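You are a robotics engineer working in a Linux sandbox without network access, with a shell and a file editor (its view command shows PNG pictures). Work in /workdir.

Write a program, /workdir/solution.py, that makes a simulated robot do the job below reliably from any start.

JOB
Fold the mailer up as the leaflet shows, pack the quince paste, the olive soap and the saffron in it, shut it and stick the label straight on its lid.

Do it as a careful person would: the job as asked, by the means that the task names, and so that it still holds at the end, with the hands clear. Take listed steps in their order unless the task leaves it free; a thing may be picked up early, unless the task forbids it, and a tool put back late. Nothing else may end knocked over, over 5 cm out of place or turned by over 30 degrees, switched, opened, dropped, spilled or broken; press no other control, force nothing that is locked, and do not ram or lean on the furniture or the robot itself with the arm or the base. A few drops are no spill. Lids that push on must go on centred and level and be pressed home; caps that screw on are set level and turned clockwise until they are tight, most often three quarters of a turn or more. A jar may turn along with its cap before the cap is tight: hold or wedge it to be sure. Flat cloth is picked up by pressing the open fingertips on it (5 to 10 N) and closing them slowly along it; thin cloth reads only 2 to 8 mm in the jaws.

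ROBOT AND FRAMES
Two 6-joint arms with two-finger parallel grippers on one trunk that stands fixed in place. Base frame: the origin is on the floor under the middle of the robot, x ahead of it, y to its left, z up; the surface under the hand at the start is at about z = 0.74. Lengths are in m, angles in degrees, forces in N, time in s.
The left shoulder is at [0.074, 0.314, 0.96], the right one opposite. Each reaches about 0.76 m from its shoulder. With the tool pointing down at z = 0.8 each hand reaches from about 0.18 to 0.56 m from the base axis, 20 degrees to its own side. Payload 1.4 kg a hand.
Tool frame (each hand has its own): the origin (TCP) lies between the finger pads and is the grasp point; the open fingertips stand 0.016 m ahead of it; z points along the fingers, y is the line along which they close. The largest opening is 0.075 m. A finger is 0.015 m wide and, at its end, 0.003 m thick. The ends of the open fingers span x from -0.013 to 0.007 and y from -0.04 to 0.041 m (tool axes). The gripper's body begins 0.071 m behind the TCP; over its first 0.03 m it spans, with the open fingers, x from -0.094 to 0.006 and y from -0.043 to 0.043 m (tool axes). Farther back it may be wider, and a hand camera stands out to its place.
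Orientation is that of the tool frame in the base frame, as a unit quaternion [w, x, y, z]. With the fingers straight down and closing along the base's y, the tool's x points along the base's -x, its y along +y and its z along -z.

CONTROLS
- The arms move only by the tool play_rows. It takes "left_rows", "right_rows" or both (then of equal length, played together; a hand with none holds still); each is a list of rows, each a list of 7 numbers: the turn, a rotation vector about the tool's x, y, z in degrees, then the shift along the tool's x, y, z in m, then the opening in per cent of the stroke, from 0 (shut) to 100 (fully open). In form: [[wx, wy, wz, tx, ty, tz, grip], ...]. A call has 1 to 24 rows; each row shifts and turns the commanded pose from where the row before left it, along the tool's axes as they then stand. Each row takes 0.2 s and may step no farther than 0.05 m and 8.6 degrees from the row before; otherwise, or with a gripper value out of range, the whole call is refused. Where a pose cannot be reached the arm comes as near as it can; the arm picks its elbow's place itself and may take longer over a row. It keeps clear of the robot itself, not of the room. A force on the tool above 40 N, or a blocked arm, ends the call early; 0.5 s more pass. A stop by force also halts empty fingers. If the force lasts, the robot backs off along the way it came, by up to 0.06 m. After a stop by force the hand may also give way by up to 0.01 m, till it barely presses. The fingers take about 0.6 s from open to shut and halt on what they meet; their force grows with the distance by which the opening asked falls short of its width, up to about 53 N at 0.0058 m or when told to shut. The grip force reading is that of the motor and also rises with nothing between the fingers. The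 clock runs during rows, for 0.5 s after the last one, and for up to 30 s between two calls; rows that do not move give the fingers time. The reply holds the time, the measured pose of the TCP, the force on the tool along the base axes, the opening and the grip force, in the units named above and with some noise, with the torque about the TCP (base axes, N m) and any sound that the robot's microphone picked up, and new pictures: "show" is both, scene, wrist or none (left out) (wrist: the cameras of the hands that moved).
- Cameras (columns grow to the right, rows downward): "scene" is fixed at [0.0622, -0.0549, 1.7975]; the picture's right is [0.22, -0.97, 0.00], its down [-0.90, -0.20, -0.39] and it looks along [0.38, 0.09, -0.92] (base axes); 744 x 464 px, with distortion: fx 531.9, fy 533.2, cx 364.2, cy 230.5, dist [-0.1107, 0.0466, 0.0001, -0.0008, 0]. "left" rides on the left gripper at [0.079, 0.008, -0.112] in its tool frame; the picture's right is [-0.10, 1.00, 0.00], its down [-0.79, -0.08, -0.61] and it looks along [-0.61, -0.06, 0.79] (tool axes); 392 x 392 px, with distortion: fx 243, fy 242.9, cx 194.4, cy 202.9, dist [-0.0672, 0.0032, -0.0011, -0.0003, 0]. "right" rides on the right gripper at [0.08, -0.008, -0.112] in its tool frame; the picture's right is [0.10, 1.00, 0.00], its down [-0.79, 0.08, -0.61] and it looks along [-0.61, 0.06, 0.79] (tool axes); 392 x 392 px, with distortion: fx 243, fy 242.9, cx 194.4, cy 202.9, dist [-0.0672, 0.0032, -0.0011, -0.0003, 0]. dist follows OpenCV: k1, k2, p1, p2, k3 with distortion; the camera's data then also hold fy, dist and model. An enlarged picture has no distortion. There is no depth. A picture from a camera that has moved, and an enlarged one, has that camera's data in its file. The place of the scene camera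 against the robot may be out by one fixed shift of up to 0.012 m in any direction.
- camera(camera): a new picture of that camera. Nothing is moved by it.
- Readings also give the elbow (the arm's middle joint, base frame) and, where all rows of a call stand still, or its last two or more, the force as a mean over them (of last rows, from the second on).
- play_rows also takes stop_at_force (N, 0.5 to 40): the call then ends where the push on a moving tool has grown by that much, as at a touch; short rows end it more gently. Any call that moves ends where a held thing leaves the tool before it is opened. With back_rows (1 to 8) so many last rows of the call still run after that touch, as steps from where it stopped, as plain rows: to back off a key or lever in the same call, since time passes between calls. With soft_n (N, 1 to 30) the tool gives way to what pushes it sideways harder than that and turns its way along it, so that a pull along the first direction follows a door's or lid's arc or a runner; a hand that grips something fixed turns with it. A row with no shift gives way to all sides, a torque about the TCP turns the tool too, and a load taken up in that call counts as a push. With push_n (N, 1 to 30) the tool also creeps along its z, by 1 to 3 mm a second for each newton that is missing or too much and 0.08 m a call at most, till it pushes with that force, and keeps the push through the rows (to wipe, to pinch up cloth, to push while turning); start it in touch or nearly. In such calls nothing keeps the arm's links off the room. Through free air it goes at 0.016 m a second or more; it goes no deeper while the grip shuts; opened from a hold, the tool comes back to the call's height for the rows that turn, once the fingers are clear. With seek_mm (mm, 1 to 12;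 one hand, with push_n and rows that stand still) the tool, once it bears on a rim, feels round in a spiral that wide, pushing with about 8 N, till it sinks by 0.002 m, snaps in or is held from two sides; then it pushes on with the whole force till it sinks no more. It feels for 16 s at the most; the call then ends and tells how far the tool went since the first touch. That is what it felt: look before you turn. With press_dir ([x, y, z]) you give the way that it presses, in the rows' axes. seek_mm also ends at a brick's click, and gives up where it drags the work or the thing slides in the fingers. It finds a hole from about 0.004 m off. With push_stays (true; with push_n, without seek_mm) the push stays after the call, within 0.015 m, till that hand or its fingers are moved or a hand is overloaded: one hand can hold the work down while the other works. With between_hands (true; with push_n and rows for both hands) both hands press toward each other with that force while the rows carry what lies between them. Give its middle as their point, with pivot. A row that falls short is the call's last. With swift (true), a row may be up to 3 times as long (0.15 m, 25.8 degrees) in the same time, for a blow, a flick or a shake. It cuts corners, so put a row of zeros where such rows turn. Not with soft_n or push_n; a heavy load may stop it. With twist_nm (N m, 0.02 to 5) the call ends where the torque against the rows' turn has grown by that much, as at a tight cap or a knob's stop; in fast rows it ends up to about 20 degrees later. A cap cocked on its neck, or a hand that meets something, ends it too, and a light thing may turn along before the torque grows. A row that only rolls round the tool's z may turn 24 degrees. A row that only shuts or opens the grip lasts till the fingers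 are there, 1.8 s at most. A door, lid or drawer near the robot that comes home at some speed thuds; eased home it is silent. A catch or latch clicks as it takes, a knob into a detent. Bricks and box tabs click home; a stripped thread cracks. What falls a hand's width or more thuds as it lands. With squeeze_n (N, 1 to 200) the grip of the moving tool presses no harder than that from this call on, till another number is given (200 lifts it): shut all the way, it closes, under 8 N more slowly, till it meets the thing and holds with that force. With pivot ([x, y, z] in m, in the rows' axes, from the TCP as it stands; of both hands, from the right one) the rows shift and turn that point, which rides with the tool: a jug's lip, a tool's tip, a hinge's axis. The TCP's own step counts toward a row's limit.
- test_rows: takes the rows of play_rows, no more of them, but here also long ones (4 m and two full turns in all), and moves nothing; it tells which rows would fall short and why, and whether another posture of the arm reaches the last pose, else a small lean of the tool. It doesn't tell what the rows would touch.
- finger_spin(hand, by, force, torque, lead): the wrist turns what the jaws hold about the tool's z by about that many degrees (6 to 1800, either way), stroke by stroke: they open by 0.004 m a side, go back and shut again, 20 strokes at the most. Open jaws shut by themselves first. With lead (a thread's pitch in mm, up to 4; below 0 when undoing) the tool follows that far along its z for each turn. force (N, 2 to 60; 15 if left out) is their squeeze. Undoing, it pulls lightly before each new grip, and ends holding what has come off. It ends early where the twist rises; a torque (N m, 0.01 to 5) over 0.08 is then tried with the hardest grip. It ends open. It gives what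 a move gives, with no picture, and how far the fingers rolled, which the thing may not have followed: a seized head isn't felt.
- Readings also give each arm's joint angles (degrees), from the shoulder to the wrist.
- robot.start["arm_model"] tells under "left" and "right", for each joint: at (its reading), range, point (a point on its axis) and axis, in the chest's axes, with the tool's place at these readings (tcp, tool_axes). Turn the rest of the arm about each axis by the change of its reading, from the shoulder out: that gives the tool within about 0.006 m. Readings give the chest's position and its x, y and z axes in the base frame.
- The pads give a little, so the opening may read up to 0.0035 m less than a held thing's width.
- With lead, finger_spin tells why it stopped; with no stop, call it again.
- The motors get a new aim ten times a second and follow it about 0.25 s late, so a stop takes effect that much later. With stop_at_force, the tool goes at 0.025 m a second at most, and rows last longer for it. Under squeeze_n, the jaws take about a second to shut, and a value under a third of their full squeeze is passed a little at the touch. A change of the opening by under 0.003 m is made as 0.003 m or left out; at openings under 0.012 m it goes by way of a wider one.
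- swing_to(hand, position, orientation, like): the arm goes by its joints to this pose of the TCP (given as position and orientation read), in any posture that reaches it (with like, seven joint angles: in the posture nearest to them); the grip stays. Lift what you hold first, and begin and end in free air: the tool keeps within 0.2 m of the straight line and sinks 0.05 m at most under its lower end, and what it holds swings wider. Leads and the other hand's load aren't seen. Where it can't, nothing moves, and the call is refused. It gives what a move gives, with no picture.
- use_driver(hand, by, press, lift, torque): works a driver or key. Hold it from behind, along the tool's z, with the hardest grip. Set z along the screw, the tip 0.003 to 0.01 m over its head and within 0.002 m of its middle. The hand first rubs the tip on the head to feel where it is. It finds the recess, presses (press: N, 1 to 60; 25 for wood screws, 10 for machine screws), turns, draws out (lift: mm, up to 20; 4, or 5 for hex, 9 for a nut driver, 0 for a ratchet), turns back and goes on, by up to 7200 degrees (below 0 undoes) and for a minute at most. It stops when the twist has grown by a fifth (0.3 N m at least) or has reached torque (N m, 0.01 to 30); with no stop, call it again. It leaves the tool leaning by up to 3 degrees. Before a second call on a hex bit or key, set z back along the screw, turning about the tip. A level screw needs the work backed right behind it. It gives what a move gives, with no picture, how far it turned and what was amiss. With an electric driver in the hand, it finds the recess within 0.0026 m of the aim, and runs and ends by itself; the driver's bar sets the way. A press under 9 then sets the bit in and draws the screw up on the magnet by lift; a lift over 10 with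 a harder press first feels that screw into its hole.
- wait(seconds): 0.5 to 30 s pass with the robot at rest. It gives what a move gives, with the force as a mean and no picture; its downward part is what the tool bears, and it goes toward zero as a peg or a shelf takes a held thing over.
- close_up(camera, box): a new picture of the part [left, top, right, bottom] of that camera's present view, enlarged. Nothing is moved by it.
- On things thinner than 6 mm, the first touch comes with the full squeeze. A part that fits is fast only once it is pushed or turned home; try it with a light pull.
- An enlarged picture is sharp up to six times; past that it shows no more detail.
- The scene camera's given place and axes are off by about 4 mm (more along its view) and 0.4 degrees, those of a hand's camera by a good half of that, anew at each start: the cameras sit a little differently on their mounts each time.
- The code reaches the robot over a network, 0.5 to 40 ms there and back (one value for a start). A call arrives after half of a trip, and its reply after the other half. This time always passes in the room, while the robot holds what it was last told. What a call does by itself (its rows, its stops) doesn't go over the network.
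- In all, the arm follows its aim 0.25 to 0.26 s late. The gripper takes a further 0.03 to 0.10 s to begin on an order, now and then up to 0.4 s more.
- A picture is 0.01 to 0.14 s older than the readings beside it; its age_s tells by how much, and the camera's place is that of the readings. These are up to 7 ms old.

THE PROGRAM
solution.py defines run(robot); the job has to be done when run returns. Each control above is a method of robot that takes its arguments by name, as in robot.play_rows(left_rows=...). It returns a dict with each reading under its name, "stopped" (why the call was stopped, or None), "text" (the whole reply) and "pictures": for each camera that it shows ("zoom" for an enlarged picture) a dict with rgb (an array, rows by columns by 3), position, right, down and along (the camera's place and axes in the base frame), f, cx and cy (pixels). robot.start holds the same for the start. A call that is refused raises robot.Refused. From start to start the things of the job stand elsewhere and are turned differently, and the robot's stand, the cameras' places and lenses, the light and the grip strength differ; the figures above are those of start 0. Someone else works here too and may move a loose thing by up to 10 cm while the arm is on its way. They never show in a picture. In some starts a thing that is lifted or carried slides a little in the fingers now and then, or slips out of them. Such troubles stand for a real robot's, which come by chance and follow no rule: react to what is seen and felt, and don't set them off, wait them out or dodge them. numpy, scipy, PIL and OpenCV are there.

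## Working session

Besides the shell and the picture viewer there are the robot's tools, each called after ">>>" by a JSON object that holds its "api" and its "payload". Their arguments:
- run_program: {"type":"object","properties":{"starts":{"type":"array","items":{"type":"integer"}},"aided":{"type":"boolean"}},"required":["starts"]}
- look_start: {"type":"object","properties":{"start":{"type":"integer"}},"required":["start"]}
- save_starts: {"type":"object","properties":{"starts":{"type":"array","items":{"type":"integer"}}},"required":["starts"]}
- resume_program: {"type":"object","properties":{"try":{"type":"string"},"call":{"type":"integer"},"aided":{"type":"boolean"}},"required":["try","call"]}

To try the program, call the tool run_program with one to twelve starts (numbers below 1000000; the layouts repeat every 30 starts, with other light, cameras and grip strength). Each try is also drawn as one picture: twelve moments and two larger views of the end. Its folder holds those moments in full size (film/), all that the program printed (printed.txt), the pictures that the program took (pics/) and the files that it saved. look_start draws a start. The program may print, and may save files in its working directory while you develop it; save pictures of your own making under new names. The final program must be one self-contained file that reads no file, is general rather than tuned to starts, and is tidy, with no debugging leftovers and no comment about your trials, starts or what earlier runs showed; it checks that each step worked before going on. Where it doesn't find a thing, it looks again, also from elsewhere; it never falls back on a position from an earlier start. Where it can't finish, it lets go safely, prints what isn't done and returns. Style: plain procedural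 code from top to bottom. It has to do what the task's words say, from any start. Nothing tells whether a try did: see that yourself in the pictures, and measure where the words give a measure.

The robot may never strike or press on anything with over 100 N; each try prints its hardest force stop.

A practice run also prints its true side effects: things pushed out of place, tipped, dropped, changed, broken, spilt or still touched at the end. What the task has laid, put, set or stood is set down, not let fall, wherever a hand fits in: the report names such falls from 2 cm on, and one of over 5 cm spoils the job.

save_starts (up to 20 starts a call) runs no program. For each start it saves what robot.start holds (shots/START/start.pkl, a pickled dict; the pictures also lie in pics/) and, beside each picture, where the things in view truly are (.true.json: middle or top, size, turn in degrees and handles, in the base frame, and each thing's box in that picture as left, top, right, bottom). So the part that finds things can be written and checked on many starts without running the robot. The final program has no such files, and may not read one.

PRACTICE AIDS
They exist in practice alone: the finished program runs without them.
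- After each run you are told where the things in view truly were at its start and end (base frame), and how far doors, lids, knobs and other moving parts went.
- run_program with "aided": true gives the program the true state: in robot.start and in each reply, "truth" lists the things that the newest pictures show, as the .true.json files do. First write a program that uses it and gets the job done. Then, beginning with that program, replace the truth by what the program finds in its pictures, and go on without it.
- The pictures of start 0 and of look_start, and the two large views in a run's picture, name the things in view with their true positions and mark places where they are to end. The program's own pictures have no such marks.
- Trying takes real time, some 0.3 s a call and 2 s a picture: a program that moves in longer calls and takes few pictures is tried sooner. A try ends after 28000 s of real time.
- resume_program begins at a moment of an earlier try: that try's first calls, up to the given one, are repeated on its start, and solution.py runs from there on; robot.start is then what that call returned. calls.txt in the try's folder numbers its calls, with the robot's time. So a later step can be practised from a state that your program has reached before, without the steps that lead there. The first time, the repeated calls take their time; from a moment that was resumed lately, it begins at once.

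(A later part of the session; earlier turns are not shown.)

```bash
cd /workdir; cat src/6_fold.py
```

```text
# ---------------------------------------------------------------- laying the blank out

WORK_PLACES = [level(x, y, 0) for x in (0.41, 0.395) for y in (0.10, 0.08, 0.12)]
MOST_TURN = 48
ROOM = cv2.distanceTransform(1 - blank_mask(0, 0.4, 0.002), cv2.DIST_L2, 5) * 0.002
FINGERS = np.array([(x, y, -d) for d in np.arange(0, 0.07, 0.002) for x in np.linspace(0.006, -0.008 - 0.67 * d, 5)
                    for y in np.array([-1, 1]) * np.interp(d, [0, 0.03, 0.07], [0.003, 0.007, 0.022])])


def room_round(M, obstacles):
    """How near the flat blank at M comes to the obstacles."""
    cells = apply(np.linalg.inv(M), obstacles)[:, 1::-1] / 0.002 + 200
    return ROOM[tuple(np.int32(np.clip(cells, 0, 400)).T)].min()


def next_place(home, obstacles):
    """Where one stroke should take the blank: on towards home, and clear of the obstacles."""
    def cost(goal):
        lack = sum(max(margin - room_round(M, obstacles), 0) for M in between(S["M"], goal, 5))
        distance, angle = apart(goal, home)
        return 4 * lack + distance * np.interp(angle, [10, 40], [1, 0.4]) + 0.003 * angle
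    margin = np.clip(room_round(home, obstacles) - 0.002, 0.002, 0.02)
    yaw = yaw_of(S["M"])
    turns = np.clip(-yaw, -MOST_TURN, MOST_TURN) * np.array([1, 0.6, 0.3, 0])
    goals = [level(x, y, yaw + turn) for x in np.arange(0.32, 0.48, 0.015) for y in np.arange(0.0, 0.21, 0.02)
             for turn in turns]
    return min((goal for goal in goals if apart(S["M"], goal)[0] < 0.13), key=cost)


def drag(goal, force=8):
    """Slides and turns the blank with a fingertip of each hand pressed on it; as they slip, they turn farther."""
    start, turn = S["M"], np.clip(1.5 * yaw_of(np.linalg.inv(S["M"]) @ goal), -MOST_TURN, MOST_TURN)
    goal = level(*goal[:2, 3], yaw_of(start) + turn)
    ahead, down, ways = np.clip(0.38 - min(start[0, 3], goal[0, 3]), 0, 0.05), [], []
    for hand in HANDS:
        spot = start[:3, :3].T @ rot(UP, 12 - turn / 2) @ [ahead, -0.095 * SIGN[hand], CARD / 2]
        points = np.array([apply(M, spot) for M in [start, *between(start, goal, 8)]])
        out = (points - shoulder(hand)) * [1, 1, 0]
        lean = max(0.1, 3 * (np.linalg.norm(out, axis=1).max() - 0.44))
        R = tool_axes(lean * unit(out.mean(0)) + 0.1 * SIGN[hand] * Y - UP, -X)
        down.append(resting(frame(R, points[0])))
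        ways.append([(resting(frame(R, b)), force * (0.55 * start[:3, :3].T @ unit(b - a) - UP))
                     for a, b in zip(points, points[1:])])
    fly("left", *(raised(T, 0.04) for T in down), gap=0.0)
    go("left", *([T, (T, -force * UP)] for T in down))
    go("left", *ways, step=0.012, hold=2)
    go("left", *([aimed(hand), raised(aimed(hand), 0.04)] for hand in HANDS), step=0.02)
    park()


def lies_near(M, distance, angle):
    return np.all(np.less(apart(S["M"], M), (distance, angle)))


def lay_out():
    """Brings the blank to the work place, its lid to the left, and refines the arms' calibration there."""
    obstacles = np.vstack([find_leaflet(), *(rim(*thing) for thing in S["things"].values())])
    home = min(WORK_PLACES, key=lambda M: apart(M, WORK_PLACES[0])[0] - 4 * min(room_round(M, obstacles), 0.014))
    find_blank()
    for _ in range(14):
        goal = next_place(home, obstacles)
        if lies_near(home, 0.015, 7) or lies_near(goal, 0.015, 7):
            break
        drag(goal)
        if find_blank() and lies_near(home, 0.03, 10):
            break
    require(lies_near(home, 0.03, 10), "the blank can't be brought to the work place")
    for hand in HANDS:
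        sight(hand, VIEWS[3:])


# ---------------------------------------------------------------- the front and back walls

def press(hand, spot, pointing, force, via=(0, -0.02, 0.06), camera=-X):
    """Holds the card down with the shut fingers."""
    T = resting(at(spot, pointing, camera))
    fly(hand, shifted(T, via), gap=0.0)
    go(hand, [raised(T, 0.01), T, (raised(T, -0.001), -force * UP)], step=0.015)


def clear_of_body(hand, x):
    """This place across the blank, or one farther out if the blank lies so near that the arm would meet the robot."""
    return x + np.clip(0.395 + S[hand]["errors"][6] - S["M"][0, 3], 0, 0.04)


def unpress(hand, via=(0, -0.02, 0.07)):
    T = aimed(hand)
    go(hand, [T, raised(T, 0.012), shifted(T, via)], step=0.025)


def against(name, angles, spot, R):
    """The pose in which the shut fingers just touch the panel's outer face at spot, and the way into that face."""
    F = panel_frames({**S["angles"], **angles})[name]
    points = FINGERS @ (F[:3, :3].T @ R).T + [*spot, 0]
    depth = max(p[2] for p in points if within(name, p)) + CARD / 2
    return S["M"] @ frame(R, apply(F, [*spot, -depth])), F[:3, 2]


def sweep(name, spot, keys, axes, step=8):
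    """A way that pushes a panel round its crease; each key is its angle, the force and what `axes` takes."""
    keys, way = np.array(keys, float), []
    for a, b in zip(keys, keys[1:]):
        for angle, force, *attitude in np.linspace(a, b, int(abs(b[0] - a[0]) / step) + 2)[bool(way):]:
            T, inward = against(name, {name: angle}, spot, axes(*attitude))
            way.append((T, force * inward))
    return way


def break_crease(name, along, length, hand="left", angle=55):
    """Lifts a flat flap: one finger pins its crease, the other grips its edge, and the hand rolls over."""
    _, point, axis, _ = PANELS[name]
    out, crease = np.cross(UP, axis), point + along * X
    pointing, arm = -UP - 0.05 * out, S[hand]
    inner = -np.sign(tool_axes(pointing, -X)[:, 1] @ out)

    def astride(gap, height):
        return finger(at(crease + (gap / 2 - 0.0005) * out + height * UP, pointing, -X), x=-0.001)

    def rolled(degrees):
        load = np.interp(degrees, [20, 45], [1, 0.55]) * (-22 * UP - out)
        return turned(astride(length, 0), crease - 0.002 * out, axis, degrees), load
    wide = min(length + 0.011, STROKE)
    fly(hand, astride(wide - 0.007, 0.03), gap=wide)
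    arm["contact"] = np.array([-0.001, 0, 0])
    low = astride(wide - 0.007, 0)
    go(hand, [raised(low, 0.007), raised(low, 0.003), low, (low, -UP), (low, -12 * UP)])
    arm["contact"] = np.array([-0.001, inner * length / 4, 0])
    go(hand, (astride(length, 0), -14 * UP), gap=0.0, squeeze_n=8, hold=2)
    go(hand, rolled(0), squeeze_n=12, hold=2)
    arm["contact"] = np.array([-0.001, inner * (length / 2 + 0.002), 0])
    go(hand, [rolled(b) for b in (0, 3, 6, 9, 12, 14)])
    go(hand, [rolled(b) for b in (14, 14, 17, 20, 23, 26, 30, *np.linspace(35, angle, 4))], squeeze_n=18, hold=3)
    go(hand, turned(astride(length + 0.008, 0.003), crease, axis, angle), gap=STROKE, squeeze_n=200, hold=1)
    arm["contact"] = np.zeros(3)
    fly(hand, turned(astride(length + 0.008, 0.06), crease, axis, angle / 2))
    stand_by()


def fold(name, usual, least, action, tries=3):
    """Repeats the action till the crease is seen to rest at the least angle; `usual` is where it is looked for."""
    for _ in range(tries):
        if S["angles"].setdefault(name, 0) < least:
            action()
            see({name: usual})
    require(S["angles"][name] >= least, f"the {name} doesn't stay folded")


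def lift_flaps():
    """Leaves the front wall and the tuck flap standing off the table, so that a finger can get under them."""
    fold("front", 22, 15, lambda: break_crease("front", -0.045, 0.0643), tries=5)
    fold("tuck", 20, 14, lambda: break_crease("tuck", 0.0, 0.0589), tries=5)


def behind_back(radius, angle, force, inward=0.0, steep=0.55):
    """The left fingers at this radius and angle from the back wall's crease, pushing round it."""
    r = rot(X, angle) @ Y
    return at([0.02, 0.054, 0] + radius * r, [0.4, -0.75, -steep], -X), force * np.cross(X, r) - inward * r


def tuck_grip(back, tuck, radius=0.033, lid=0.0):
    """The left hand's pose that pinches the tuck flap from its free edge."""
    F = panel_frames({"back": back, "lid": lid, "tuck": tuck})["tuck"]
    return S["M"] @ F @ frame(tool_axes([0.5, -0.87, 0], -X), [-0.015, 0.2237 + radius, 0])


def pinch_tuck():
    back, lid, tuck = (S["angles"].get(name, 0.0) for name in ("back", "lid", "tuck"))
    end = tuck_grip(back, 30, lid=lid)
    way = [frame(end[:3, :3], tuck_grip(back, tuck, radius, lid)[:3, 3]) for radius in (0.095, 0.07, 0.052)]
    fly("left", raised(way[0], 0.015), gap=0.026)
    go("left", [way[0], way[1], (way[2], NO_FORCE, 0.026), (end, NO_FORCE, 0.018)], hold=1)
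    go("left", end, gap=0.0, squeeze_n=200, hold=1)
    require(opening("left") > 0.001, "the tuck flap is not between the fingers")


def raise_back():
    """Draws the tuck flap up and pulls the lid taut by it, so that only the back wall's crease gives."""
    def drawn(angle, pull=0.0, bend=0.0, gap=0.0):
        r = rot(X, angle) @ Y
        return tuck_grip(angle, np.interp(angle, [0, 60], [30, 5])), pull * r + bend * np.cross(X, r), gap
    start = max(S["angles"].get("back", 0.0) + 0.6 * S["angles"].get("lid", 0.0), 0.0)
    press("right", (-0.02, 0.022, CARD / 2), [0.05, 0.6, -0.8], 20)
    pinch_tuck()
    arc = [drawn(angle, 5, 1.7) for angle in np.linspace(start + 12, 102, 10)]
    go("left", [drawn(start, 3), drawn(start + 4, 5, 0.5), *arc], (aimed("right"), -20 * UP - 2 * Y), step=0.016,
       hold=3)
    require(opening("left") > 0.001, "the tuck flap has left the fingers")
    go("left", [drawn(90, 1, 0.7), drawn(75, 0, 0.3), drawn(55)], step=0.025)
    go("left", [drawn(55, gap=0.02)] * 2 + [backed(drawn(55)[0], 0.045)], step=0.02)
    S["angles"].update(back=52, lid=0, tuck=15)


def crease_back():
    """Bends the back wall far over, so that it springs back to upright."""
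    fly("left", behind_back(0.25, 33, 0, 0, 0.4)[0], gap=0.0)
    go("left", [behind_back(0.14, 28, 0, 0, 0.3), behind_back(0.054, 36, 0, 0, 0.3)], step=0.025)
    x = clear_of_body("right", -0.04)
    if S["right"]["push"].any():
        unpress("right", (0, -0.03, 0.02))
    else:
        fly("right", at([x, -0.06, 0.09], [0.45, 0.7, -0.63], -X))
    press("right", (x, -0.03, CARD / 2), [0.45, 0.7, -0.63], 14, (0, -0.005, 0.02))
    go("left", [behind_back(0.054, 80, 2.5, 1, 0.4), behind_back(0.054, 100, 4.5, 1, 0.55),
                *(behind_back(0.055, angle, 4.5, 1, 0.8) for angle in (115, 125, 132))])
    go("left", [behind_back(0.057, 138, 8, 1, 0.8), behind_back(0.057, 147, 16, -2, 0.9)], (aimed("right"), -6 * UP),
       step=0.004, hold=3)
    for force in (20, 24, 28):
        go("left", behind_back(0.057, 150, force, -3, 0.9), hold=5)
        if fingertip("left")[2] < 0.027:
            break
    pause(4)
    go("left", [behind_back(0.055, angle, force, 0, 0.7)
                for angle, force in ((140, 4), (125, 2), (110, 1), (95, 0), (80, 0), (70, 0))], step=0.012)
    go("left", backed(aimed("left"), 0.08), step=0.03)
    unpress("right")
    stand_by()


def fold_back_wall():
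    S["angles"] = {"back": 0, "lid": 0, **S["angles"]}
    if S["angles"]["back"] < 42:
        if S["angles"]["back"] + S["angles"]["lid"] < 8:
            lift_flaps()
        raise_back()
    crease_back()
    see({"back": 88, "lid": -12, "tuck": 15, "left back ear": -35, "right back ear": -35})
    require(S["angles"]["back"] > 65, "the back wall doesn't stay up")


def pass_the_lid():
    """Takes the left hand over the upright lid if it is behind it."""
    if fingertip("left")[1] > 0.12:
        fly("left", [at([-0.1, 0.22, 0.27], [0.5, -0.2, -0.8], -X), at([-0.1, -0.01, 0.25], [0.5, 0, -0.8], -X)])


def push_front_wall(top=148):
    """Holds the floor down and bends the front wall far over, so that it springs back to upright."""
    def way(keys, step=8):
        return sweep("front", (0.05, -0.108), keys, lambda y, z: tool_axes([0.1, y, z], -X), step)
    start, steep, flat = S["angles"]["front"], (0.57, -0.82), (0.75, -0.66)
    pass_the_lid()
    press("left", (-0.035, 0.018, CARD / 2), [0.4, 0.08, -0.85], 22)
    rising = way([(start, 0, *steep), (start + 20, 3.5, *steep), (max(70, start + 30), 4.5, *steep),
                  (133, 4.5, *flat)], 6)
    fly("right", shifted(rising[0][0], [0, -0.015, 0.05]), gap=0.0)
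    go("right", [shifted(rising[0][0], -0.014 * Y), rising[0][0]], step=0.012)
    go("right", rising)
    go("right", way([(133, 4.5, *flat), (140, 9, *flat), (top, 18, *flat)], 4), (aimed("left"), -10 * UP), hold=3)
    pause(3)
    go("right", way([(top, 14, *flat), (138, 4, *flat), (100, 0, *flat), (65, 0, *flat)], 15), step=0.012)
    go("right", backed(aimed("right"), 0.07), step=0.03)
    unpress("left", (0, -0.02, 0.1))
    fly("left", at([-0.13, -0.01, 0.26], [0.5, 0, -0.8], -X), standby("right"), hold=1)


def fold_front_wall():
    S["angles"].update({"left front ear": -28, "right front ear": -28})
    fold("front", 86, 68, push_front_wall, tries=2)


# ---------------------------------------------------------------- holding and carrying the mailer

def pinch(hand, x=0.055, lean=0.6, wall=88, height=0.036):
    """Takes hold of the front wall, which the hand will keep at the angle `wall` once the mailer is set down."""
    s = SIGN[hand]

    def grip(angle):
        on_blank = frame(tool_axes([-s * lean, 1, 0], s * X), [s * x, -0.054 - height, 0])
        return panel_frames({"front": angle})["front"] @ on_blank
    loose = grip(S["angles"]["front"])
    fly(hand, shifted(S["M"] @ loose, [0, -0.007, 0.06]), gap=0.034)
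    go(hand, S["M"] @ loose, step=0.015)
    go(hand, S["M"] @ loose, gap=0.0, squeeze_n=200, hold=1)
    require(opening(hand) > 0.001, "the front wall is not between the fingers")
    S["held"], S["angles"]["front"] = (hand, loose, grip(wall)), wall


def follow():
    """Takes the mailer's pose from the hand that holds it."""
    hand, _, firm = S["held"]
    T = pose(hand)
    yaw = yaw_of(T @ np.linalg.inv(firm))
    S["M"] = level(*(T[:3, 3] - rot(UP, yaw) @ firm[:3, 3])[:2], yaw)


def carry(goal, rise=0.01):
    """Carries the mailer just clear of the table and holds it down at the goal."""
    hand, loose, firm = S["held"]
    way = [raised(M @ loose, rise) for M in [S["M"], *between(S["M"], goal, 8)]]
    down = [raised(goal @ loose, 0.004), goal @ loose, *((goal @ firm, -force * UP) for force in (1, 4, 8))]
    go(hand, [aimed(hand), *way, *down], step=0.015, turn=6, hold=1)
    require(opening(hand) > 0.001, "the mailer has left the fingers")
    follow()


def let_go():
    hand, _, firm = S["held"]
    go(hand, S["M"] @ firm)
    go(hand, aimed(hand), gap=0.019, hold=1)
    go(hand, backed(aimed(hand), 0.06), step=0.025)
    S["held"] = None


def hand_over(hand, goal, **grip):
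    """Lets the mailer go, looks where it stands, takes it with this hand and sets it down at the goal."""
    if S["held"]:
        let_go()
    stand_by()
    see()
    pinch(hand, **grip)
    carry(goal)


def turn_to_robot():
    pass_the_lid()
    pinch("left", 0.045, 0.35)
    carry(level(0.42, 0.15, -98))


# ---------------------------------------------------------------- the ears and the side walls

def leaning(s, outward, back, camera):
    """Tool axes for the mailer's side s: the hand leans outward and to the back; camera is that one's bearing."""
    mirror = np.array([s, 1, 1])
    return tool_axes(-mirror * [*np.tan(np.radians([outward, back])), 1], mirror * (rot(UP, camera) @ X))


def push_ear(hand, wall):
    """Bends an ear far in, so that it springs back to square."""
    s, name = SIGN[hand], f"{hand} {wall} ear"
    start = S["angles"][name]
    if wall == "back":
        spot, first = (0.124 * s, 0.071), (50, -5, 272) if start < 10 else (48, -30, 250)
        keys = [(20, 2, 52, -10, 260), (45, 2.3, 48, -30, 250), (65, 2.5, 45, -38, 250), (100, 2.6, 38, -48, 250),
                (125, 2.7, 36, -50, 258), (155, 2.8, 30, -50, 268)]
    else:
        spot, first = (0.125 * s, -0.087), (34, -7, 330)
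        keys = [(20, 2, *first), (65, 2.3, *first), (110, 2.3, *first), (150, 2.3, *first)]
    forth = [(start - 18, 0, *first), (start, 0, *first), *(key for key in keys if key[0] > start + 10)]
    back = [keys[-1], *((angle, 0, *attitude) for angle, _, *attitude in keys[-2::-1] if angle > 60)]
    way = sweep(name, spot, forth, lambda *attitude: leaning(s, *attitude))
    fly(hand, shifted(backed(way[0][0], 0.035), [0.01 * s, 0, 0.03]), gap=0.0)
    go(hand, way[0][0], step=0.02)
    go(hand, way, step=0.01, feel=hand)
    pause(2)
    go(hand, sweep(name, spot, back, lambda *attitude: leaning(s, *attitude), 15), step=0.015)
    go(hand, backed(aimed(hand), 0.06), step=0.03)
    fly(hand, standby(hand), hold=1)


def fold_ears(hand):
    ears = [f"{hand} {wall} ear" for wall in ("back", "front")]
    see({ear: S["angles"][ear] for ear in ears})
    for ear in ears:
        fold(ear, 87, 66, lambda: push_ear(hand, ear.split()[1]), tries=2)


def stand_back_wall_up(hand):
    """Draws the lid forward by its wing; the back wall has to be upright for a side to close over its ear."""
    s, start = SIGN[hand], np.clip(S["angles"]["back"] + S["angles"]["lid"] / 2 - 12, 60, 72)
    way = [against(f"{hand} wing", {"back": angle, "lid": -10}, (0.127 * s, 0.178), leaning(s, 54, -18, 284))[0]
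           for angle in np.linspace(start, 90, 5)]
    fly(hand, shifted(way[0], [0.035 * s, 0, 0.02]), gap=0.0)
    go(hand, way, step=0.015, hold=1)
    go(hand, [way[0], shifted(way[0], [0.035 * s, 0, 0.02])], step=0.012)


def roll_side(hand):
    """Tips the mailer to get under its side flap, pushes that up, and rolls it in over the ears with open jaws."""
    s, (holder, _, firm) = SIGN[hand], S["held"]

    def tip(x, z, lean, force=(0, 0), gap=0.0, y=-0.008):
        R = leaning(s, lean, np.interp(lean, [15, 45], [-26, -15]), np.interp(lean, [40, 48], [270, 290]))
        T = finger(S["M"] @ frame(R, [s * x, y, z]), y=-np.sign(R[0, 1]) * s * gap / 2)
        return T, np.array([s * force[0], 0, force[1]]), gap

    def circling(centre, radius, angle, lean, force, gap=0.0, back=0.0):
        c, d = cos_sin(angle)
        return tip(centre[0] + radius * c, centre[1] + radius * d, lean, (-force * d - back, force * c), gap)

    def rolled(angle, lean, back=4):
        radius = np.interp(angle, [160, 220], [0.04, 0.046])
        gap = (0.008 - radius * cos_sin(angle)[0]) / cos_sin(lean)[0]
        return circling((0.088, 0.067), radius, angle, lean, 4, min(gap, STROKE), back)

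    def tipped(angle):
        return turned(S["M"] @ firm, -0.093 * s * X, -s * Y, angle), -6 * UP
    outer, top, inner = (S["angles"].setdefault(f"{hand} {part}", 0) for part in ("outer", "top", "inner"))
    rising = [((0.093, 0), 0.104, angle, lean, 1.2, gap) for angle, lean, gap in (
        (38, 48, 0), (50, 48, 0), (62, 48, 0), (72, 47, 0.03), (82, 45, 0.06), (92, 44, STROKE))]
    over = [((0.089, 0.067), 0.04, angle, 44, force, STROKE)
            for angle, force in ((105, 2), (120, 3), (135, 3.5), (150, 4))]
    fly(hand, tip(0.24, 0.046, 48, y=-0.022)[0], gap=0.0)
    if top + inner > 70:
        rising = []
        over = [((0.088 + out, 0.067 + out / 3), 0.04, 162, 44, 0, gap, back)
                for out, gap, back in ((0.06, STROKE, 0), (0.03, STROKE, 0), *[(0, 0.064, 1)] * 4)]
        go(hand, [tip(0.2, 0.11, 46, gap=STROKE), circling(*over[0])], step=0.015)
    elif outer > 28:
        go(hand, tip(0.195, 0.025, 48), step=0.015)
    else:
        go(holder, [tipped(angle) for angle in (0, 5, 10, 16)], step=0.015, hold=1)
        require(pose(holder)[2, 3] > aimed(holder)[2, 3] - 0.003, "the mailer doesn't tip")
        go(hand, tip(0.198, 0.042, 48, y=-0.015), step=0.015)
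        go(hand, [tip(0.194, 0.046, 48, (0, 0.5)), tip(0.192, 0.05, 48, (0, 1)), tip(0.19, 0.053, 48, (-0.5, 1.2)),
                  tip(0.187, 0.055, 48, (-0.5, 1.2))],
           [tipped(11), tipped(7), tipped(3), (S["M"] @ firm, s * X - 10 * UP)], step=0.003)
    follow()
    rising, over = ([circling(*key) for key in keys] for keys in (rising, over))
    go(hand, rising + over, (S["M"] @ firm, 2 * s * X - 11 * UP), step=0.006, feel=hand)
    go(hand, [rolled(*key) for key in (
        (162, 44, 1), (174, 42, 2), (186, 38, 3), (198, 31), (210, 24), (222, 16), (235, 8, 3))], step=0.005)


def clicked(side):
    """Whether a click has been heard since the rolling of this side began."""
    return S["clicks"] > S[side].get("clicks", np.inf)


def latch_side(hand):
    """Squeezes the rolled side upright, then draws it down in a light grip till its tabs click into their slots."""
    s = SIGN[hand]

    def jaws(z, force, gap, lean=0):
        place = [s * (0.0947 - max(gap, 0.01) / 2), -0.008, z]
        return S["M"] @ frame(leaning(s, lean, -26, 270), place), -s * X * (gap > 0.015) - force * UP, gap
    go(hand, jaws(0.014, 2, 0.037), (aimed(OTHER[hand]), -12 * UP), step=0.004, hold=1, squeeze_n=200)
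    pause(3)
    moves = [([jaws(0.015, -0.5, gap)], 200) for gap in np.arange(0.0305, 0.014, -0.0031)]
    for lean in (0, -8) * 7:
        moves += [([jaws(0.017, 0, 0)] * 3, 200), ([jaws(0.017, 0, 0.014)] * 2 + [jaws(0.034, 0, 0.014)], 200),
                  ([jaws(0.034, 0, 0)] * 4 + [jaws(0.034, 4, 0), jaws(0.018, 5, 0, lean)], 4)]
    for way, squeeze in moves:
        if not clicked(hand) and opening(hand) > 0.004:
            go(hand, way, step=0.003, hold=1, squeeze_n=squeeze)
    free = jaws(0.02, 0, 0)[0]
    go(hand, [(free, NO_FORCE, 0.026)] * 3 + [raised(free, 0.072)], step=0.025, squeeze_n=200)
    fly(hand, standby(hand), hold=1)
    require(clicked(hand), f"the {hand} side's tabs don't click")


def fold_side(hand, goal, **grip):
    """Folds the ears of one side in and rolls the side over them, while the other hand holds the mailer at the goal."""
    if not clicked(hand):
        hand_over(OTHER[hand], goal, **grip)
        if S["angles"].get(f"{hand} outer", 0) < 28:
            fold_ears(hand)
        stand_back_wall_up(hand)
        S[hand]["clicks"] = S["clicks"]
        roll_side(hand)
        S["angles"].update({f"{hand} outer": 52, f"{hand} top": 54, f"{hand} inner": 62})
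        latch_side(hand)
    S["latched"].append(hand)
    S["angles"].update({"back": 90, "front": 90, f"{hand} front ear": 90, f"{hand} back ear": 90,
                        f"{hand} outer": 90, f"{hand} top": 80, f"{hand} inner": 99})


def fold_right_side():
    fold_side("right", level(0.42, 0.15, -98))


def fold_left_side():
    fold_side("left", level(0.42, 0.11, -86), x=0.045, wall=90)
```

```bash
cd /workdir; cat src/3_vision.py
```

```text
# ---------------------------------------------------------------- pictures

def project(pic, points):
    d = np.asarray(points, float) - pic["position"]
    z = np.maximum(d @ pic["along"], 1e-3)
    x, y = d @ pic["right"] / z, d @ pic["down"] / z
    if "dist" in pic:
        k1, k2, p1, p2, k3 = pic["dist"]
        r2 = np.minimum(x * x + y * y, 2.5)
        k = 1 + r2 * (k1 + r2 * (k2 + r2 * k3))
        x, y = x * k + 2 * p1 * x * y + p2 * (r2 + 2 * x * x), y * k + p1 * (r2 + 2 * y * y) + 2 * p2 * x * y
    return np.stack([pic["cx"] + pic["f"] * x, pic["cy"] + pic.get("fy", pic["f"]) * y], -1)


def small_move(x):
    return frame(Rotation.from_rotvec(x[:3]).as_matrix(), x[3:6])


def camera_frame(pic):
    axes = np.column_stack([pic["right"], pic["down"], pic["along"]])
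    return frame(Rotation.from_matrix(axes).as_matrix(), pic["position"])


def placed(pic, C):
    return {**pic, "right": C[:3, 0], "down": C[:3, 1], "along": C[:3, 2], "position": C[:3, 3]}


def snapshot(camera, box=None):
    """A new picture with its log colours, its camera put where the calibration says it stands."""
    if box is None:
        pause(1)
        pic = call("camera", camera=camera)["pictures"][camera]
    else:
        pic = call("close_up", camera=camera, box=[float(v) for v in box])["pictures"]["zoom"]
    pic = {**pic, "log": np.log(cv2.GaussianBlur(np.float32(pic["rgb"]), (0, 0), 0.7) + 4), "camera": camera}
    if camera == "scene":
        return placed(pic, S["scene"]["correction"] @ camera_frame(pic))
    pic.update(read=read_joints(camera), mount=np.linalg.inv(read_pose(camera) @ TIP) @ camera_frame(pic))
    return placed(pic, pose(camera) @ pic["mount"] @ small_move(S[camera]["errors"][9:]))


def scene_of(points, margin=0.02):
    """An enlarged scene picture that holds these points."""
    whole = placed(S["scene"], S["scene"]["correction"] @ camera_frame(S["scene"]))
    px = project(whole, points)
    size = np.array(whole["rgb"].shape[1::-1], float)
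    half = size / 2 * np.clip(((np.ptp(px, axis=0) + 2 * margin * whole["f"]) / size).max(), 1 / 6, 1)
    middle = np.clip((px.min(0) + px.max(0)) / 2, half, size - half)
    return snapshot("scene", np.r_[middle - half, middle + half])


def sample(image, px):
    px = np.asarray(px, np.float32)
    rows = px.reshape(-1, px.shape[-2], 2)
    values = cv2.remap(image, rows[..., 0], rows[..., 1], cv2.INTER_LINEAR, borderValue=(np.nan,) * 3)
    return values.reshape(px.shape[:-1] + image.shape[2:])


def from_above(pic, centre, half, z, cell):
    """Log colours of the plane z on a square grid whose columns run along x and rows along y, and that grid."""
    ticks = np.arange(-half, half + cell / 2, cell)
    x, y = np.meshgrid(centre[0] + ticks, centre[1] + ticks)
    grid = np.stack([x, y, np.full_like(x, z)], -1)
    ahead = (grid - pic["position"]) @ pic["along"] > 0.02
    return np.where(ahead[..., None], sample(pic["log"], project(pic, grid)), np.nan), grid


def warmth(log):
    """Near zero on the robot and on paper, more on the card, most on the wood."""
    return log[..., 0] - log[..., 2]


def viewing(hand, target, lean=(0.1, 0.0), roll=0, distance=0.39):
    """A pose from which the hand's camera sees the target; lean is along and across the arm's line."""
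    out = np.r_[target[:2], 0] - shoulder(hand)
    along = lean[0] + max(0.0, 2.6 * (np.linalg.norm(out) - 0.42))
    R = tool_axes(along * unit(out) + lean[1] * SIGN[hand] * np.cross(UP, unit(out)) - UP,
                  rot(UP, SIGN[hand] * roll) @ -out)
    return frame(R, target - R @ (np.array([0.08, 0, -0.128]) + distance * np.array([-0.4, 0, 0.92])))


# ---------------------------------------------------------------- the flat blank, and calibrating on it

FINGERTIPS = np.array([(0.006, 0.0393, -0.0003), (0.006, -0.0393, -0.0003)])
ARM_PRIOR = np.r_[[3.0] * 6, [0.015] * 3, [0.004] * 3, 0.0015, 0.0015, 0.0025]
VIEWS = [((0.1, 0.0), 0), ((0.35, 0.4), 60), ((0.45, 0.0), -70), ((0.1, 0.5), 15), ((0.5, -0.1), 75), ((0.3, 0.3), -40)]


def match_blank(pic, centre, reach, yaws, cell=0.004):
    """The flat blank's likeliest pose within reach of centre (or None), and the card's warmth."""
    log, grid = from_above(pic, centre, 0.32 + reach, TABLE + CARD, cell)
    warm = warmth(log)
    lit = np.nan_to_num(log[..., 0]) > np.percentile(pic["log"][..., 0], 75) - 1.0
    counts, edges = np.histogram(warm[lit], np.arange(-0.5, 2.5, 0.02))
    counts = cv2.GaussianBlur(np.float32(counts)[None], (0, 0), 2)[0]
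    peaks = [edges[i] + 0.01 for i in range(len(counts))
             if counts[i] == counts[max(i - 5, 0):i + 6].max() > 0.04 * counts.max()]
    best, found = 0.0, (None, None)
    for card in peaks:
        like = np.where(lit, np.exp(-((warm - card) / 0.13) ** 2), 0)
        wood = np.where(lit, np.clip((warm - card - 0.12) / 0.12, 0, 1), 0)
        for yaw in yaws if wood.sum() > 0.1 * lit.sum() else ():
            inside = blank_mask(yaw, 0.32, cell)
            ring = cv2.dilate(inside, np.ones((13, 13), np.uint8)) - inside
            score = cv2.matchTemplate(np.float32(like - wood), np.float32(inside) - ring, cv2.TM_CCORR)
            _, peak, _, (col, row) = cv2.minMaxLoc(score / (inside.sum() + ring.sum()))
            if peak > best:
                best, found = peak, (level(*grid[row + len(ring) // 2, col + len(ring) // 2, :2], yaw), card)
    return found


def outline_edges(pic, M, card, span):
    """Where the blank's cut edge shows within span pixels of its place: points, pixel normals and pixels."""
    px = project(pic, apply(M, OUTLINE))
    along = project(pic, apply(M, OUTLINE + 0.001 * np.cross(UP, OUTWARD))) - px
    normal = along[:, ::-1] * [-1, 1] / (np.linalg.norm(along, axis=1)[:, None] + 1e-9)
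    steps = np.arange(-span - 2, span + 2.01, 0.5)
    log = sample(pic["log"], px[:, None] + steps[None, :, None] * normal[:, None])
    warm, lit = warmth(log), log[..., 0] > np.percentile(pic["log"][..., 0], 75) - 1.0
    like = np.exp(-((warm - card) / 0.16) ** 2) * lit
    score = np.nan_to_num(np.clip(like[:, :-6] - like[:, 6:], 0, 1) * (warm[:, 6:] > warm[:, :-6]) * lit[:, 6:])
    weight = score ** 4 * (np.abs(np.arange(score.shape[1]) - score.argmax(1)[:, None]) < 5)
    offset = weight @ steps[3:-3] / (weight.sum(1) + 1e-9)
    seen = (score.max(1) > 0.4) & ((apply(M, OUTLINE) - pic["position"]) @ pic["along"] > 0.05)
    return OUTLINE[seen], normal[seen], (px + offset[:, None] * normal)[seen]


def misfit(pic, M, edges):
    points, normal, px = edges
    return ((project(pic, apply(M, points)) - px) * normal).sum(1)


def fit_blank(pic, M, card, spans, tilt):
    """The blank's pose refined on its outline, or None; the camera's attitude may be out by `tilt` radians."""
    x, prior = np.zeros(6), np.array([tilt, tilt, 0.2, 0.05, 0.05, 0.2 * tilt])
    for span in spans:
        edges = outline_edges(pic, M @ small_move(x), card, span)
        if len(edges[0]) < 40:
            return None
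        x = least_squares(lambda x: np.r_[misfit(pic, M @ small_move(x), edges), x / prior], x,
                          loss="cauchy", f_scale=max(span / 6, 0.6), x_scale=prior).x
    M = M @ small_move(x)
    shown = sample(pic["log"], project(pic, apply(M, OUTLINE)))[:, 0] > np.percentile(pic["log"][..., 0], 75) - 0.8
    return M if (np.abs(misfit(pic, M, edges)) < 1.2).sum() > 0.6 * max(shown.sum(), 80) else None


def spot_blank(tilt):
    """The flat blank's pose as the scene camera shows it; an arm that may hide it is moved."""
    table = np.array([(x, y, TABLE) for x in (0.15, 0.78) for y in (-0.3, 0.45)])
    for height in (0.0, 0.1, -0.1):
        if height:
            fly("left", *(raised(parked(hand), height) for hand in HANDS), hold=1)
        M, card = match_blank(scene_of(table, 0), (0.43, 0.08), 0.24, range(0, 360, 6))
        seen = None if M is None else fit_blank(scene_of(apply(M, OUTLINE)), M, card, (16, 8, 4, 3), tilt)
        if seen is not None:
            S["card"]["scene"] = card
            return seen
    raise Trouble("the flat mailer is not to be seen")


def find_blank():
    """Looks for the flat blank and tells whether it lies where it was thought to."""
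    before, seen = S["M"], spot_blank(0.002)
    S["M"] = level(*seen[:2, 3], yaw_of(seen))
    return np.all(np.less(apart(before, S["M"]), (0.002, 0.7)))


def fingertip_pixels(pictures, expected):
    """The open fingers' ends in a hand's pictures, where they alone stay dark; None if they aren't clear."""
    grey = np.float32(np.percentile([pic["rgb"][..., 0] for pic in pictures], 75, axis=0))
    found = []
    for u, v in expected:
        patch = cv2.resize(cv2.getRectSubPix(grey, (41, 41), (float(u), float(v) + 6)), None, fx=4, fy=4)
        dark, light = np.percentile(patch, [5, 70])
        _, parts = cv2.connectedComponents(np.uint8(patch < (dark + light) / 2))
        rows, cols = np.nonzero(parts == np.bincount(parts[-1], minlength=2)[1:].argmax() + 1)
        if light < 1.8 * dark or not len(rows) or rows.min() == 0:
            return None
        found.append((u + (cols[rows < rows.min() + 12].mean() - 81.5) / 4, v + 6 + (rows.min() - 81.5) / 4))
    return np.array(found)


def calibrate(hand):
    """Fits the arm's errors to its sightings of the blank, and tells how badly each of them agrees."""
    arm, first = S[hand], S[hand]["sightings"][0][0]
    tips = fingertip_pixels([s[0] for s in arm["sightings"]], project(placed(first, first["mount"]), FINGERTIPS))
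    flexed = [pic["read"] + FLEX * torques(hand, pic["read"], NO_FORCE, 1.0) for pic, _, _ in arm["sightings"]]

    def residuals(x):
        out = [x / ARM_PRIOR]
        for q, (pic, seen, M) in zip(flexed, arm["sightings"]):
            C = shift(x[6:9]) @ chain(hand, q + x[:6])[0] @ TIP @ pic["mount"] @ small_move(x[9:])
            D = np.linalg.inv(M) @ C @ np.linalg.inv(camera_frame(pic)) @ seen
            out += [D[:3, 3] / 0.001, rotvec(D[:3, :3]) / 0.25]
        if tips is not None:
            out.append(np.ravel(project(placed(first, first["mount"] @ small_move(x[9:])), FINGERTIPS) - tips) / 0.7)
        return np.concatenate(out)
    fit = least_squares(residuals, arm["errors"], x_scale=ARM_PRIOR)
    arm.update(aim=arm["aim"] + fit.x[:6] - arm["errors"][:6], errors=fit.x)
    return np.abs(fit.fun[15:15 + 6 * len(flexed)]).reshape(-1, 6).max(1)


def sight(hand, views):
    """Calibrates an arm on views of the flat blank; views of a blank that has moved meanwhile are taken again."""
    sightings, kept = S[hand]["sightings"], len(S[hand]["sightings"])
    for _ in range(3):
        for lean, roll in views:
            T = viewing(hand, apply(S["M"], 0.03 * Y), lean, roll)
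            if best_joints(hand, T)[1] > 1:
                continue
            fly(hand, T, gap=STROKE)
            pic = snapshot(hand)
            M, card = match_blank(pic, S["M"][:2, 3], 0.06, yaw_of(S["M"]) + np.arange(-9, 10, 3))
            seen = None if M is None else fit_blank(pic, M, card, (24, 16, 10, 6, 3, 3), 0.08)
            if seen is not None:
                S["card"][hand] = card
                sightings.append((pic, seen, S["M"]))
                calibrate(hand)
        fly(hand, parked(hand), hold=1)
        if not find_blank():
            del sightings[kept:]
        elif len(sightings) >= kept + 2:
            break
        else:
            views = VIEWS
    require(len(sightings) >= 2, f"the {hand} camera doesn't show the mailer")
    while (misses := calibrate(hand)).max() > 5 and len(sightings) > 2:
        sightings.pop(misses.argmax())


def survey():
    """Takes the flat blank for the measure of all things: the scene camera and both arms are set by it."""
    park()
    seen = spot_blank(0.01)
    S["M"] = level(*seen[:2, 3], yaw_of(seen))
    S["scene"]["correction"] = S["M"] @ np.linalg.inv(seen)
    for hand in HANDS:
        sight(hand, VIEWS[:3])


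# ---------------------------------------------------------------- the cartons and the label

HEIGHTS = {**dict.fromkeys(CARTONS, TABLE), "label": TABLE + 0.075}
FEEDER = shift([0, 0.041, -0.075])


def ramp(value, low, high):
    return np.clip((np.nan_to_num(value, nan=low) - low) / (high - low), 0, 1)


def likeness(name, log, pic):
    """How much these log colours look like the thing's, from 0 to 1."""
    wood = pic["log"][::4, ::4][warmth(pic["log"][::4, ::4]) > 0.55]
    wood = np.median(wood, axis=0) if len(wood) else np.array([5.0, 4.65, 4.2])
    red, yellow, light = log[..., 0] - log[..., 1], log[..., 1] - log[..., 2], log[..., 0] - wood[0]
    if name == "quince paste":
        return ramp(yellow - wood[1] + wood[2], 0.15, 0.3) * ramp(red, 0.2, 0.3) * ramp(light, -0.9, -0.6)
    if name == "olive soap":
        return ramp(yellow - red, 0.25, 0.4) * ramp(-red, -0.1, 0.0) * ramp(light, -1.8, -1.4)
    if name == "saffron":
        return ramp(red - yellow, 0.1, 0.3) * ramp(red, 0.35, 0.45) * ramp(light, -1.4, -1.0)
    grey = ramp(-warmth(log), -0.4, -0.25)
    return grey * (ramp(light, -0.1, 0.15) if name == "label" else ramp(-light, 0.1, 0.4))


def filled(shape, px):
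    """A mask of the pixels' convex hull."""
    hull = cv2.convexHull(np.int32(np.clip(px, -4e3, 4e3) * 16))
    return cv2.fillConvexPoly(np.zeros(shape, np.uint8), hull, 1, shift=4)


def arms_in(pic, links, thickness):
    """A mask of where so many links of each arm, from the shoulder on, may stand in a scene picture."""
    mask, block = np.zeros(pic["log"].shape[:2], np.uint8), corners(thickness) - thickness / 2 * UP
    for hand in HANDS:
        points = np.vstack([chain(hand, joints(hand))[1][:5] + S[hand]["errors"][6:9], pose(hand)[:3, 3]])
        for a, b in zip(points[:links], points[1:]):
            mask |= filled(mask.shape, project(pic, np.vstack([a + block, b + block])))
    return mask


def climb(score, x, steps, rounds):
    """Raises score(x) by trying each number up and down by its step, and halves the steps `rounds` times."""
    x, best = np.array(x, float), score(x)
    for scale in 0.5 ** np.arange(rounds):
        for _ in range(8):
            before = best
            for move in np.vstack([np.diag(steps), -np.diag(steps)]) * scale:
                if (value := score(x + move)) > best:
                    x, best = x + move, value
            if best == before:
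                break
    return x, best


def stances(name):
    """The thing's length, width and height as it lies flat and, for a carton, as it stands on a side or an end."""
    a, b, c = SIZES[name]
    return [(a, b, c), (a, c, b), (b, c, a)] if name in CARTONS else [(a, b, c)]


def match_thing(name, pic, centre, reach, cell=0.003):
    """The thing's likeliest pose within reach of centre, or None."""
    log, grid = from_above(pic, centre, reach + 0.12, HEIGHTS[name] + 0.8 * SIZES[name][2], cell)
    like = cv2.morphologyEx(np.float32(likeness(name, log, pic)), cv2.MORPH_CLOSE, np.ones((3, 3)))
    best, found, n = 0.25, None, round(0.12 / cell)
    for yaw in range(0, 360 if name == "label" else 180, 12):
        def mask(thing, T=np.eye(4)):
            return filled((2 * n + 1,) * 2, apply(level(0, 0, yaw) @ T, corners(SIZES[thing]))[:, :2] / cell + n)
        inside = mask(name)
        ring = cv2.dilate(inside, np.ones((11, 11), np.uint8)) - cv2.dilate(inside, np.ones((5, 5), np.uint8))
        score = cv2.matchTemplate(like, np.float32(inside / inside.sum() - 1.5 * ring / ring.sum()), cv2.TM_CCORR)
        if name == "label":
            dark = mask("feeder", FEEDER) * (1 - inside) - 0.3 * ring * (1 - mask("feeder", FEEDER))
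            dark = np.float32(dark / np.maximum(dark, 0).sum())
            score *= cv2.matchTemplate(np.float32(likeness("feeder", log, pic)), dark, cv2.TM_CCORR).clip(0)
        _, peak, _, (col, row) = cv2.minMaxLoc(score)
        if peak > best:
            best, found = peak, level(*grid[row + n, col + n, :2], yaw, HEIGHTS[name])
    return found


def fit_thing(name, pic, T, least=0.75):
    """The thing's pose and stance refined on its colour, or None if less than that share of it shows."""
    width = int(np.ptp(project(pic, apply(T, corners(SIZES[name]))), axis=0).max() / 10) | 1
    like = cv2.morphologyEx(np.float32(likeness(name, pic["log"], pic)), cv2.MORPH_CLOSE, np.ones((width, width)))

    def pixels(x, size):
        return project(pic, apply(T @ level(*x, 0), corners(size)))

    def cover(x, size):
        mask = filled(like.shape, pixels(x, size))
        return (cv2.mean(like, mask)[0] - 0.45) * cv2.countNonZero(mask) * (1 if size == SIZES[name] else 0.92)
    fits = [(*climb(lambda x: cover(x, size), (0, 0, turn), (0.004, 0.004, 5), 5), size) for size in stances(name)
            for turn in ((0,) if size == SIZES[name] else (0, 90))]
    x, _, size = max(fits, key=lambda fit: fit[1])
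    px, T = pixels(x, size), T @ level(*x, 0)
    whole = np.all((px > -2) & (px < np.add(like.shape[::-1], 2))) and cv2.mean(like, filled(like.shape, px))[0] > least
    return (T, size) if whole and (name in CARTONS or stands_out(name, pic, T)) else None


def stands_out(name, pic, T, times=3):
    """Whether so many times more of the thing's colour shows at T than beside it; glare may wash out its top."""
    like = likeness(name, pic["log"], pic)
    near, far = (filled(like.shape, project(pic, apply(T, corners(np.add(SIZES[name], (margin, margin, 0))))))
                 for margin in (0.014, 0.05))
    return like[near > 0].sum() > max(0.05 * near.sum(), times * like[far > near].sum())


def unmistakable(name, pic, T, size):
    """Whether the thing lies flat and alone and shows print on its top, as furniture of its colour does not."""
    top = corners(np.multiply(size, (0.6, 0.6, 0))) + size[2] * UP
    green = pic["log"][filled(pic["log"].shape[:2], project(pic, apply(T, top))) > 0, 1]
    return size == SIZES[name] and green.std() > 0.04 and stands_out(name, pic, T, 16)


def look_from_above(name, centre, reach):
    """The thing's pose and stance if the scene camera leaves no doubt of them, and the likeliest place for it."""
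    area = apply(shift([*centre, TABLE]), corners([2 * reach, 2 * reach, 0.08]))
    T = match_thing(name, scene_of(area, 0), centre, reach)
    if T is None:
        return None, []
    pic = scene_of(apply(T, corners(SIZES[name])), 0.04)
    seen = fit_thing(name, pic, T)
    return seen if seen and unmistakable(name, pic, *seen) else None, [T[:2, 3]]


def look_with(hand, name, centre, reach):
    """The thing's pose and stance if the hand's camera leaves no doubt of them or shows them twice, else None."""
    found = seen = None
    for lean in ((0.1, 0.0), (0.1, 0.4), (0.45, 0.0)):
        views = [T for roll in (0, 70) if fits(hand, T := viewing(hand, np.r_[centre, TABLE], lean, roll), STROKE)]
        if found or not views:
            continue
        fly(hand, views[0], gap=STROKE)
        pic = snapshot(hand)
        T = match_thing(name, pic, centre, reach)
        if T is None:
            break
        earlier, seen, centre, reach = seen, fit_thing(name, pic, T), T[:2, 3], 0.06
        if seen and (unmistakable(name, pic, *seen) or earlier and apart(earlier[0], seen[0])[0] < 0.012):
            found = seen
    fly(hand, parked(hand), hold=1)
    return found


def find(name):
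    """Finds a carton or the label with the scene camera, or else with the hands' cameras."""
    known = [S["things"][name][0][:2, 3]] if name in S["things"] else []
    seen, hints = None, []
    for centre, reach in [*((centre, 0.13) for centre in known), ((0.47, 0.08), 0.56)]:
        if not seen:
            seen, hint = look_from_above(name, centre, reach)
            hints += hint
    stations = [(0.38, 0.44), (0.56, 0.36), (0.3, 0.22), (0.3, -0.1), (0.55, -0.15), (0.4, -0.28)]
    for centre in known + hints + stations[::1 if name in CARTONS[:2] else -1]:
        seen = seen or look_with("left" if centre[1] > 0.05 else "right", name, centre, 0.2)
    require(seen, f"the {name} is not to be seen")
    S["things"][name] = seen
    if name == "label":
        S["things"]["feeder"] = seen[0] @ FEEDER, SIZES["feeder"]
    return seen[0]


def find_leaflet():
    """Points on the table where the white leaflet begins, beyond the place of work."""
    pic = scene_of(apply(shift([0.7, 0.15, TABLE]), corners([0.3, 0.7, 0])), 0)
    log, grid = from_above(pic, (0.9, 0.15), 0.32, TABLE, 0.008)
    white = (warmth(log) < S["card"]["scene"] - 0.2) & (log[..., 0] > np.median(pic["log"][..., 0]) - 0.35)
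    white &= sample(np.float32(arms_in(pic, 5, 0.16)), project(pic, grid)) < 0.5
    white = cv2.morphologyEx(np.uint8(white), cv2.MORPH_OPEN, np.ones((2, 2)))
    return grid[(white > 0) & (grid[..., 0] < 0.8) & (grid[..., 1] > -0.05)]
```

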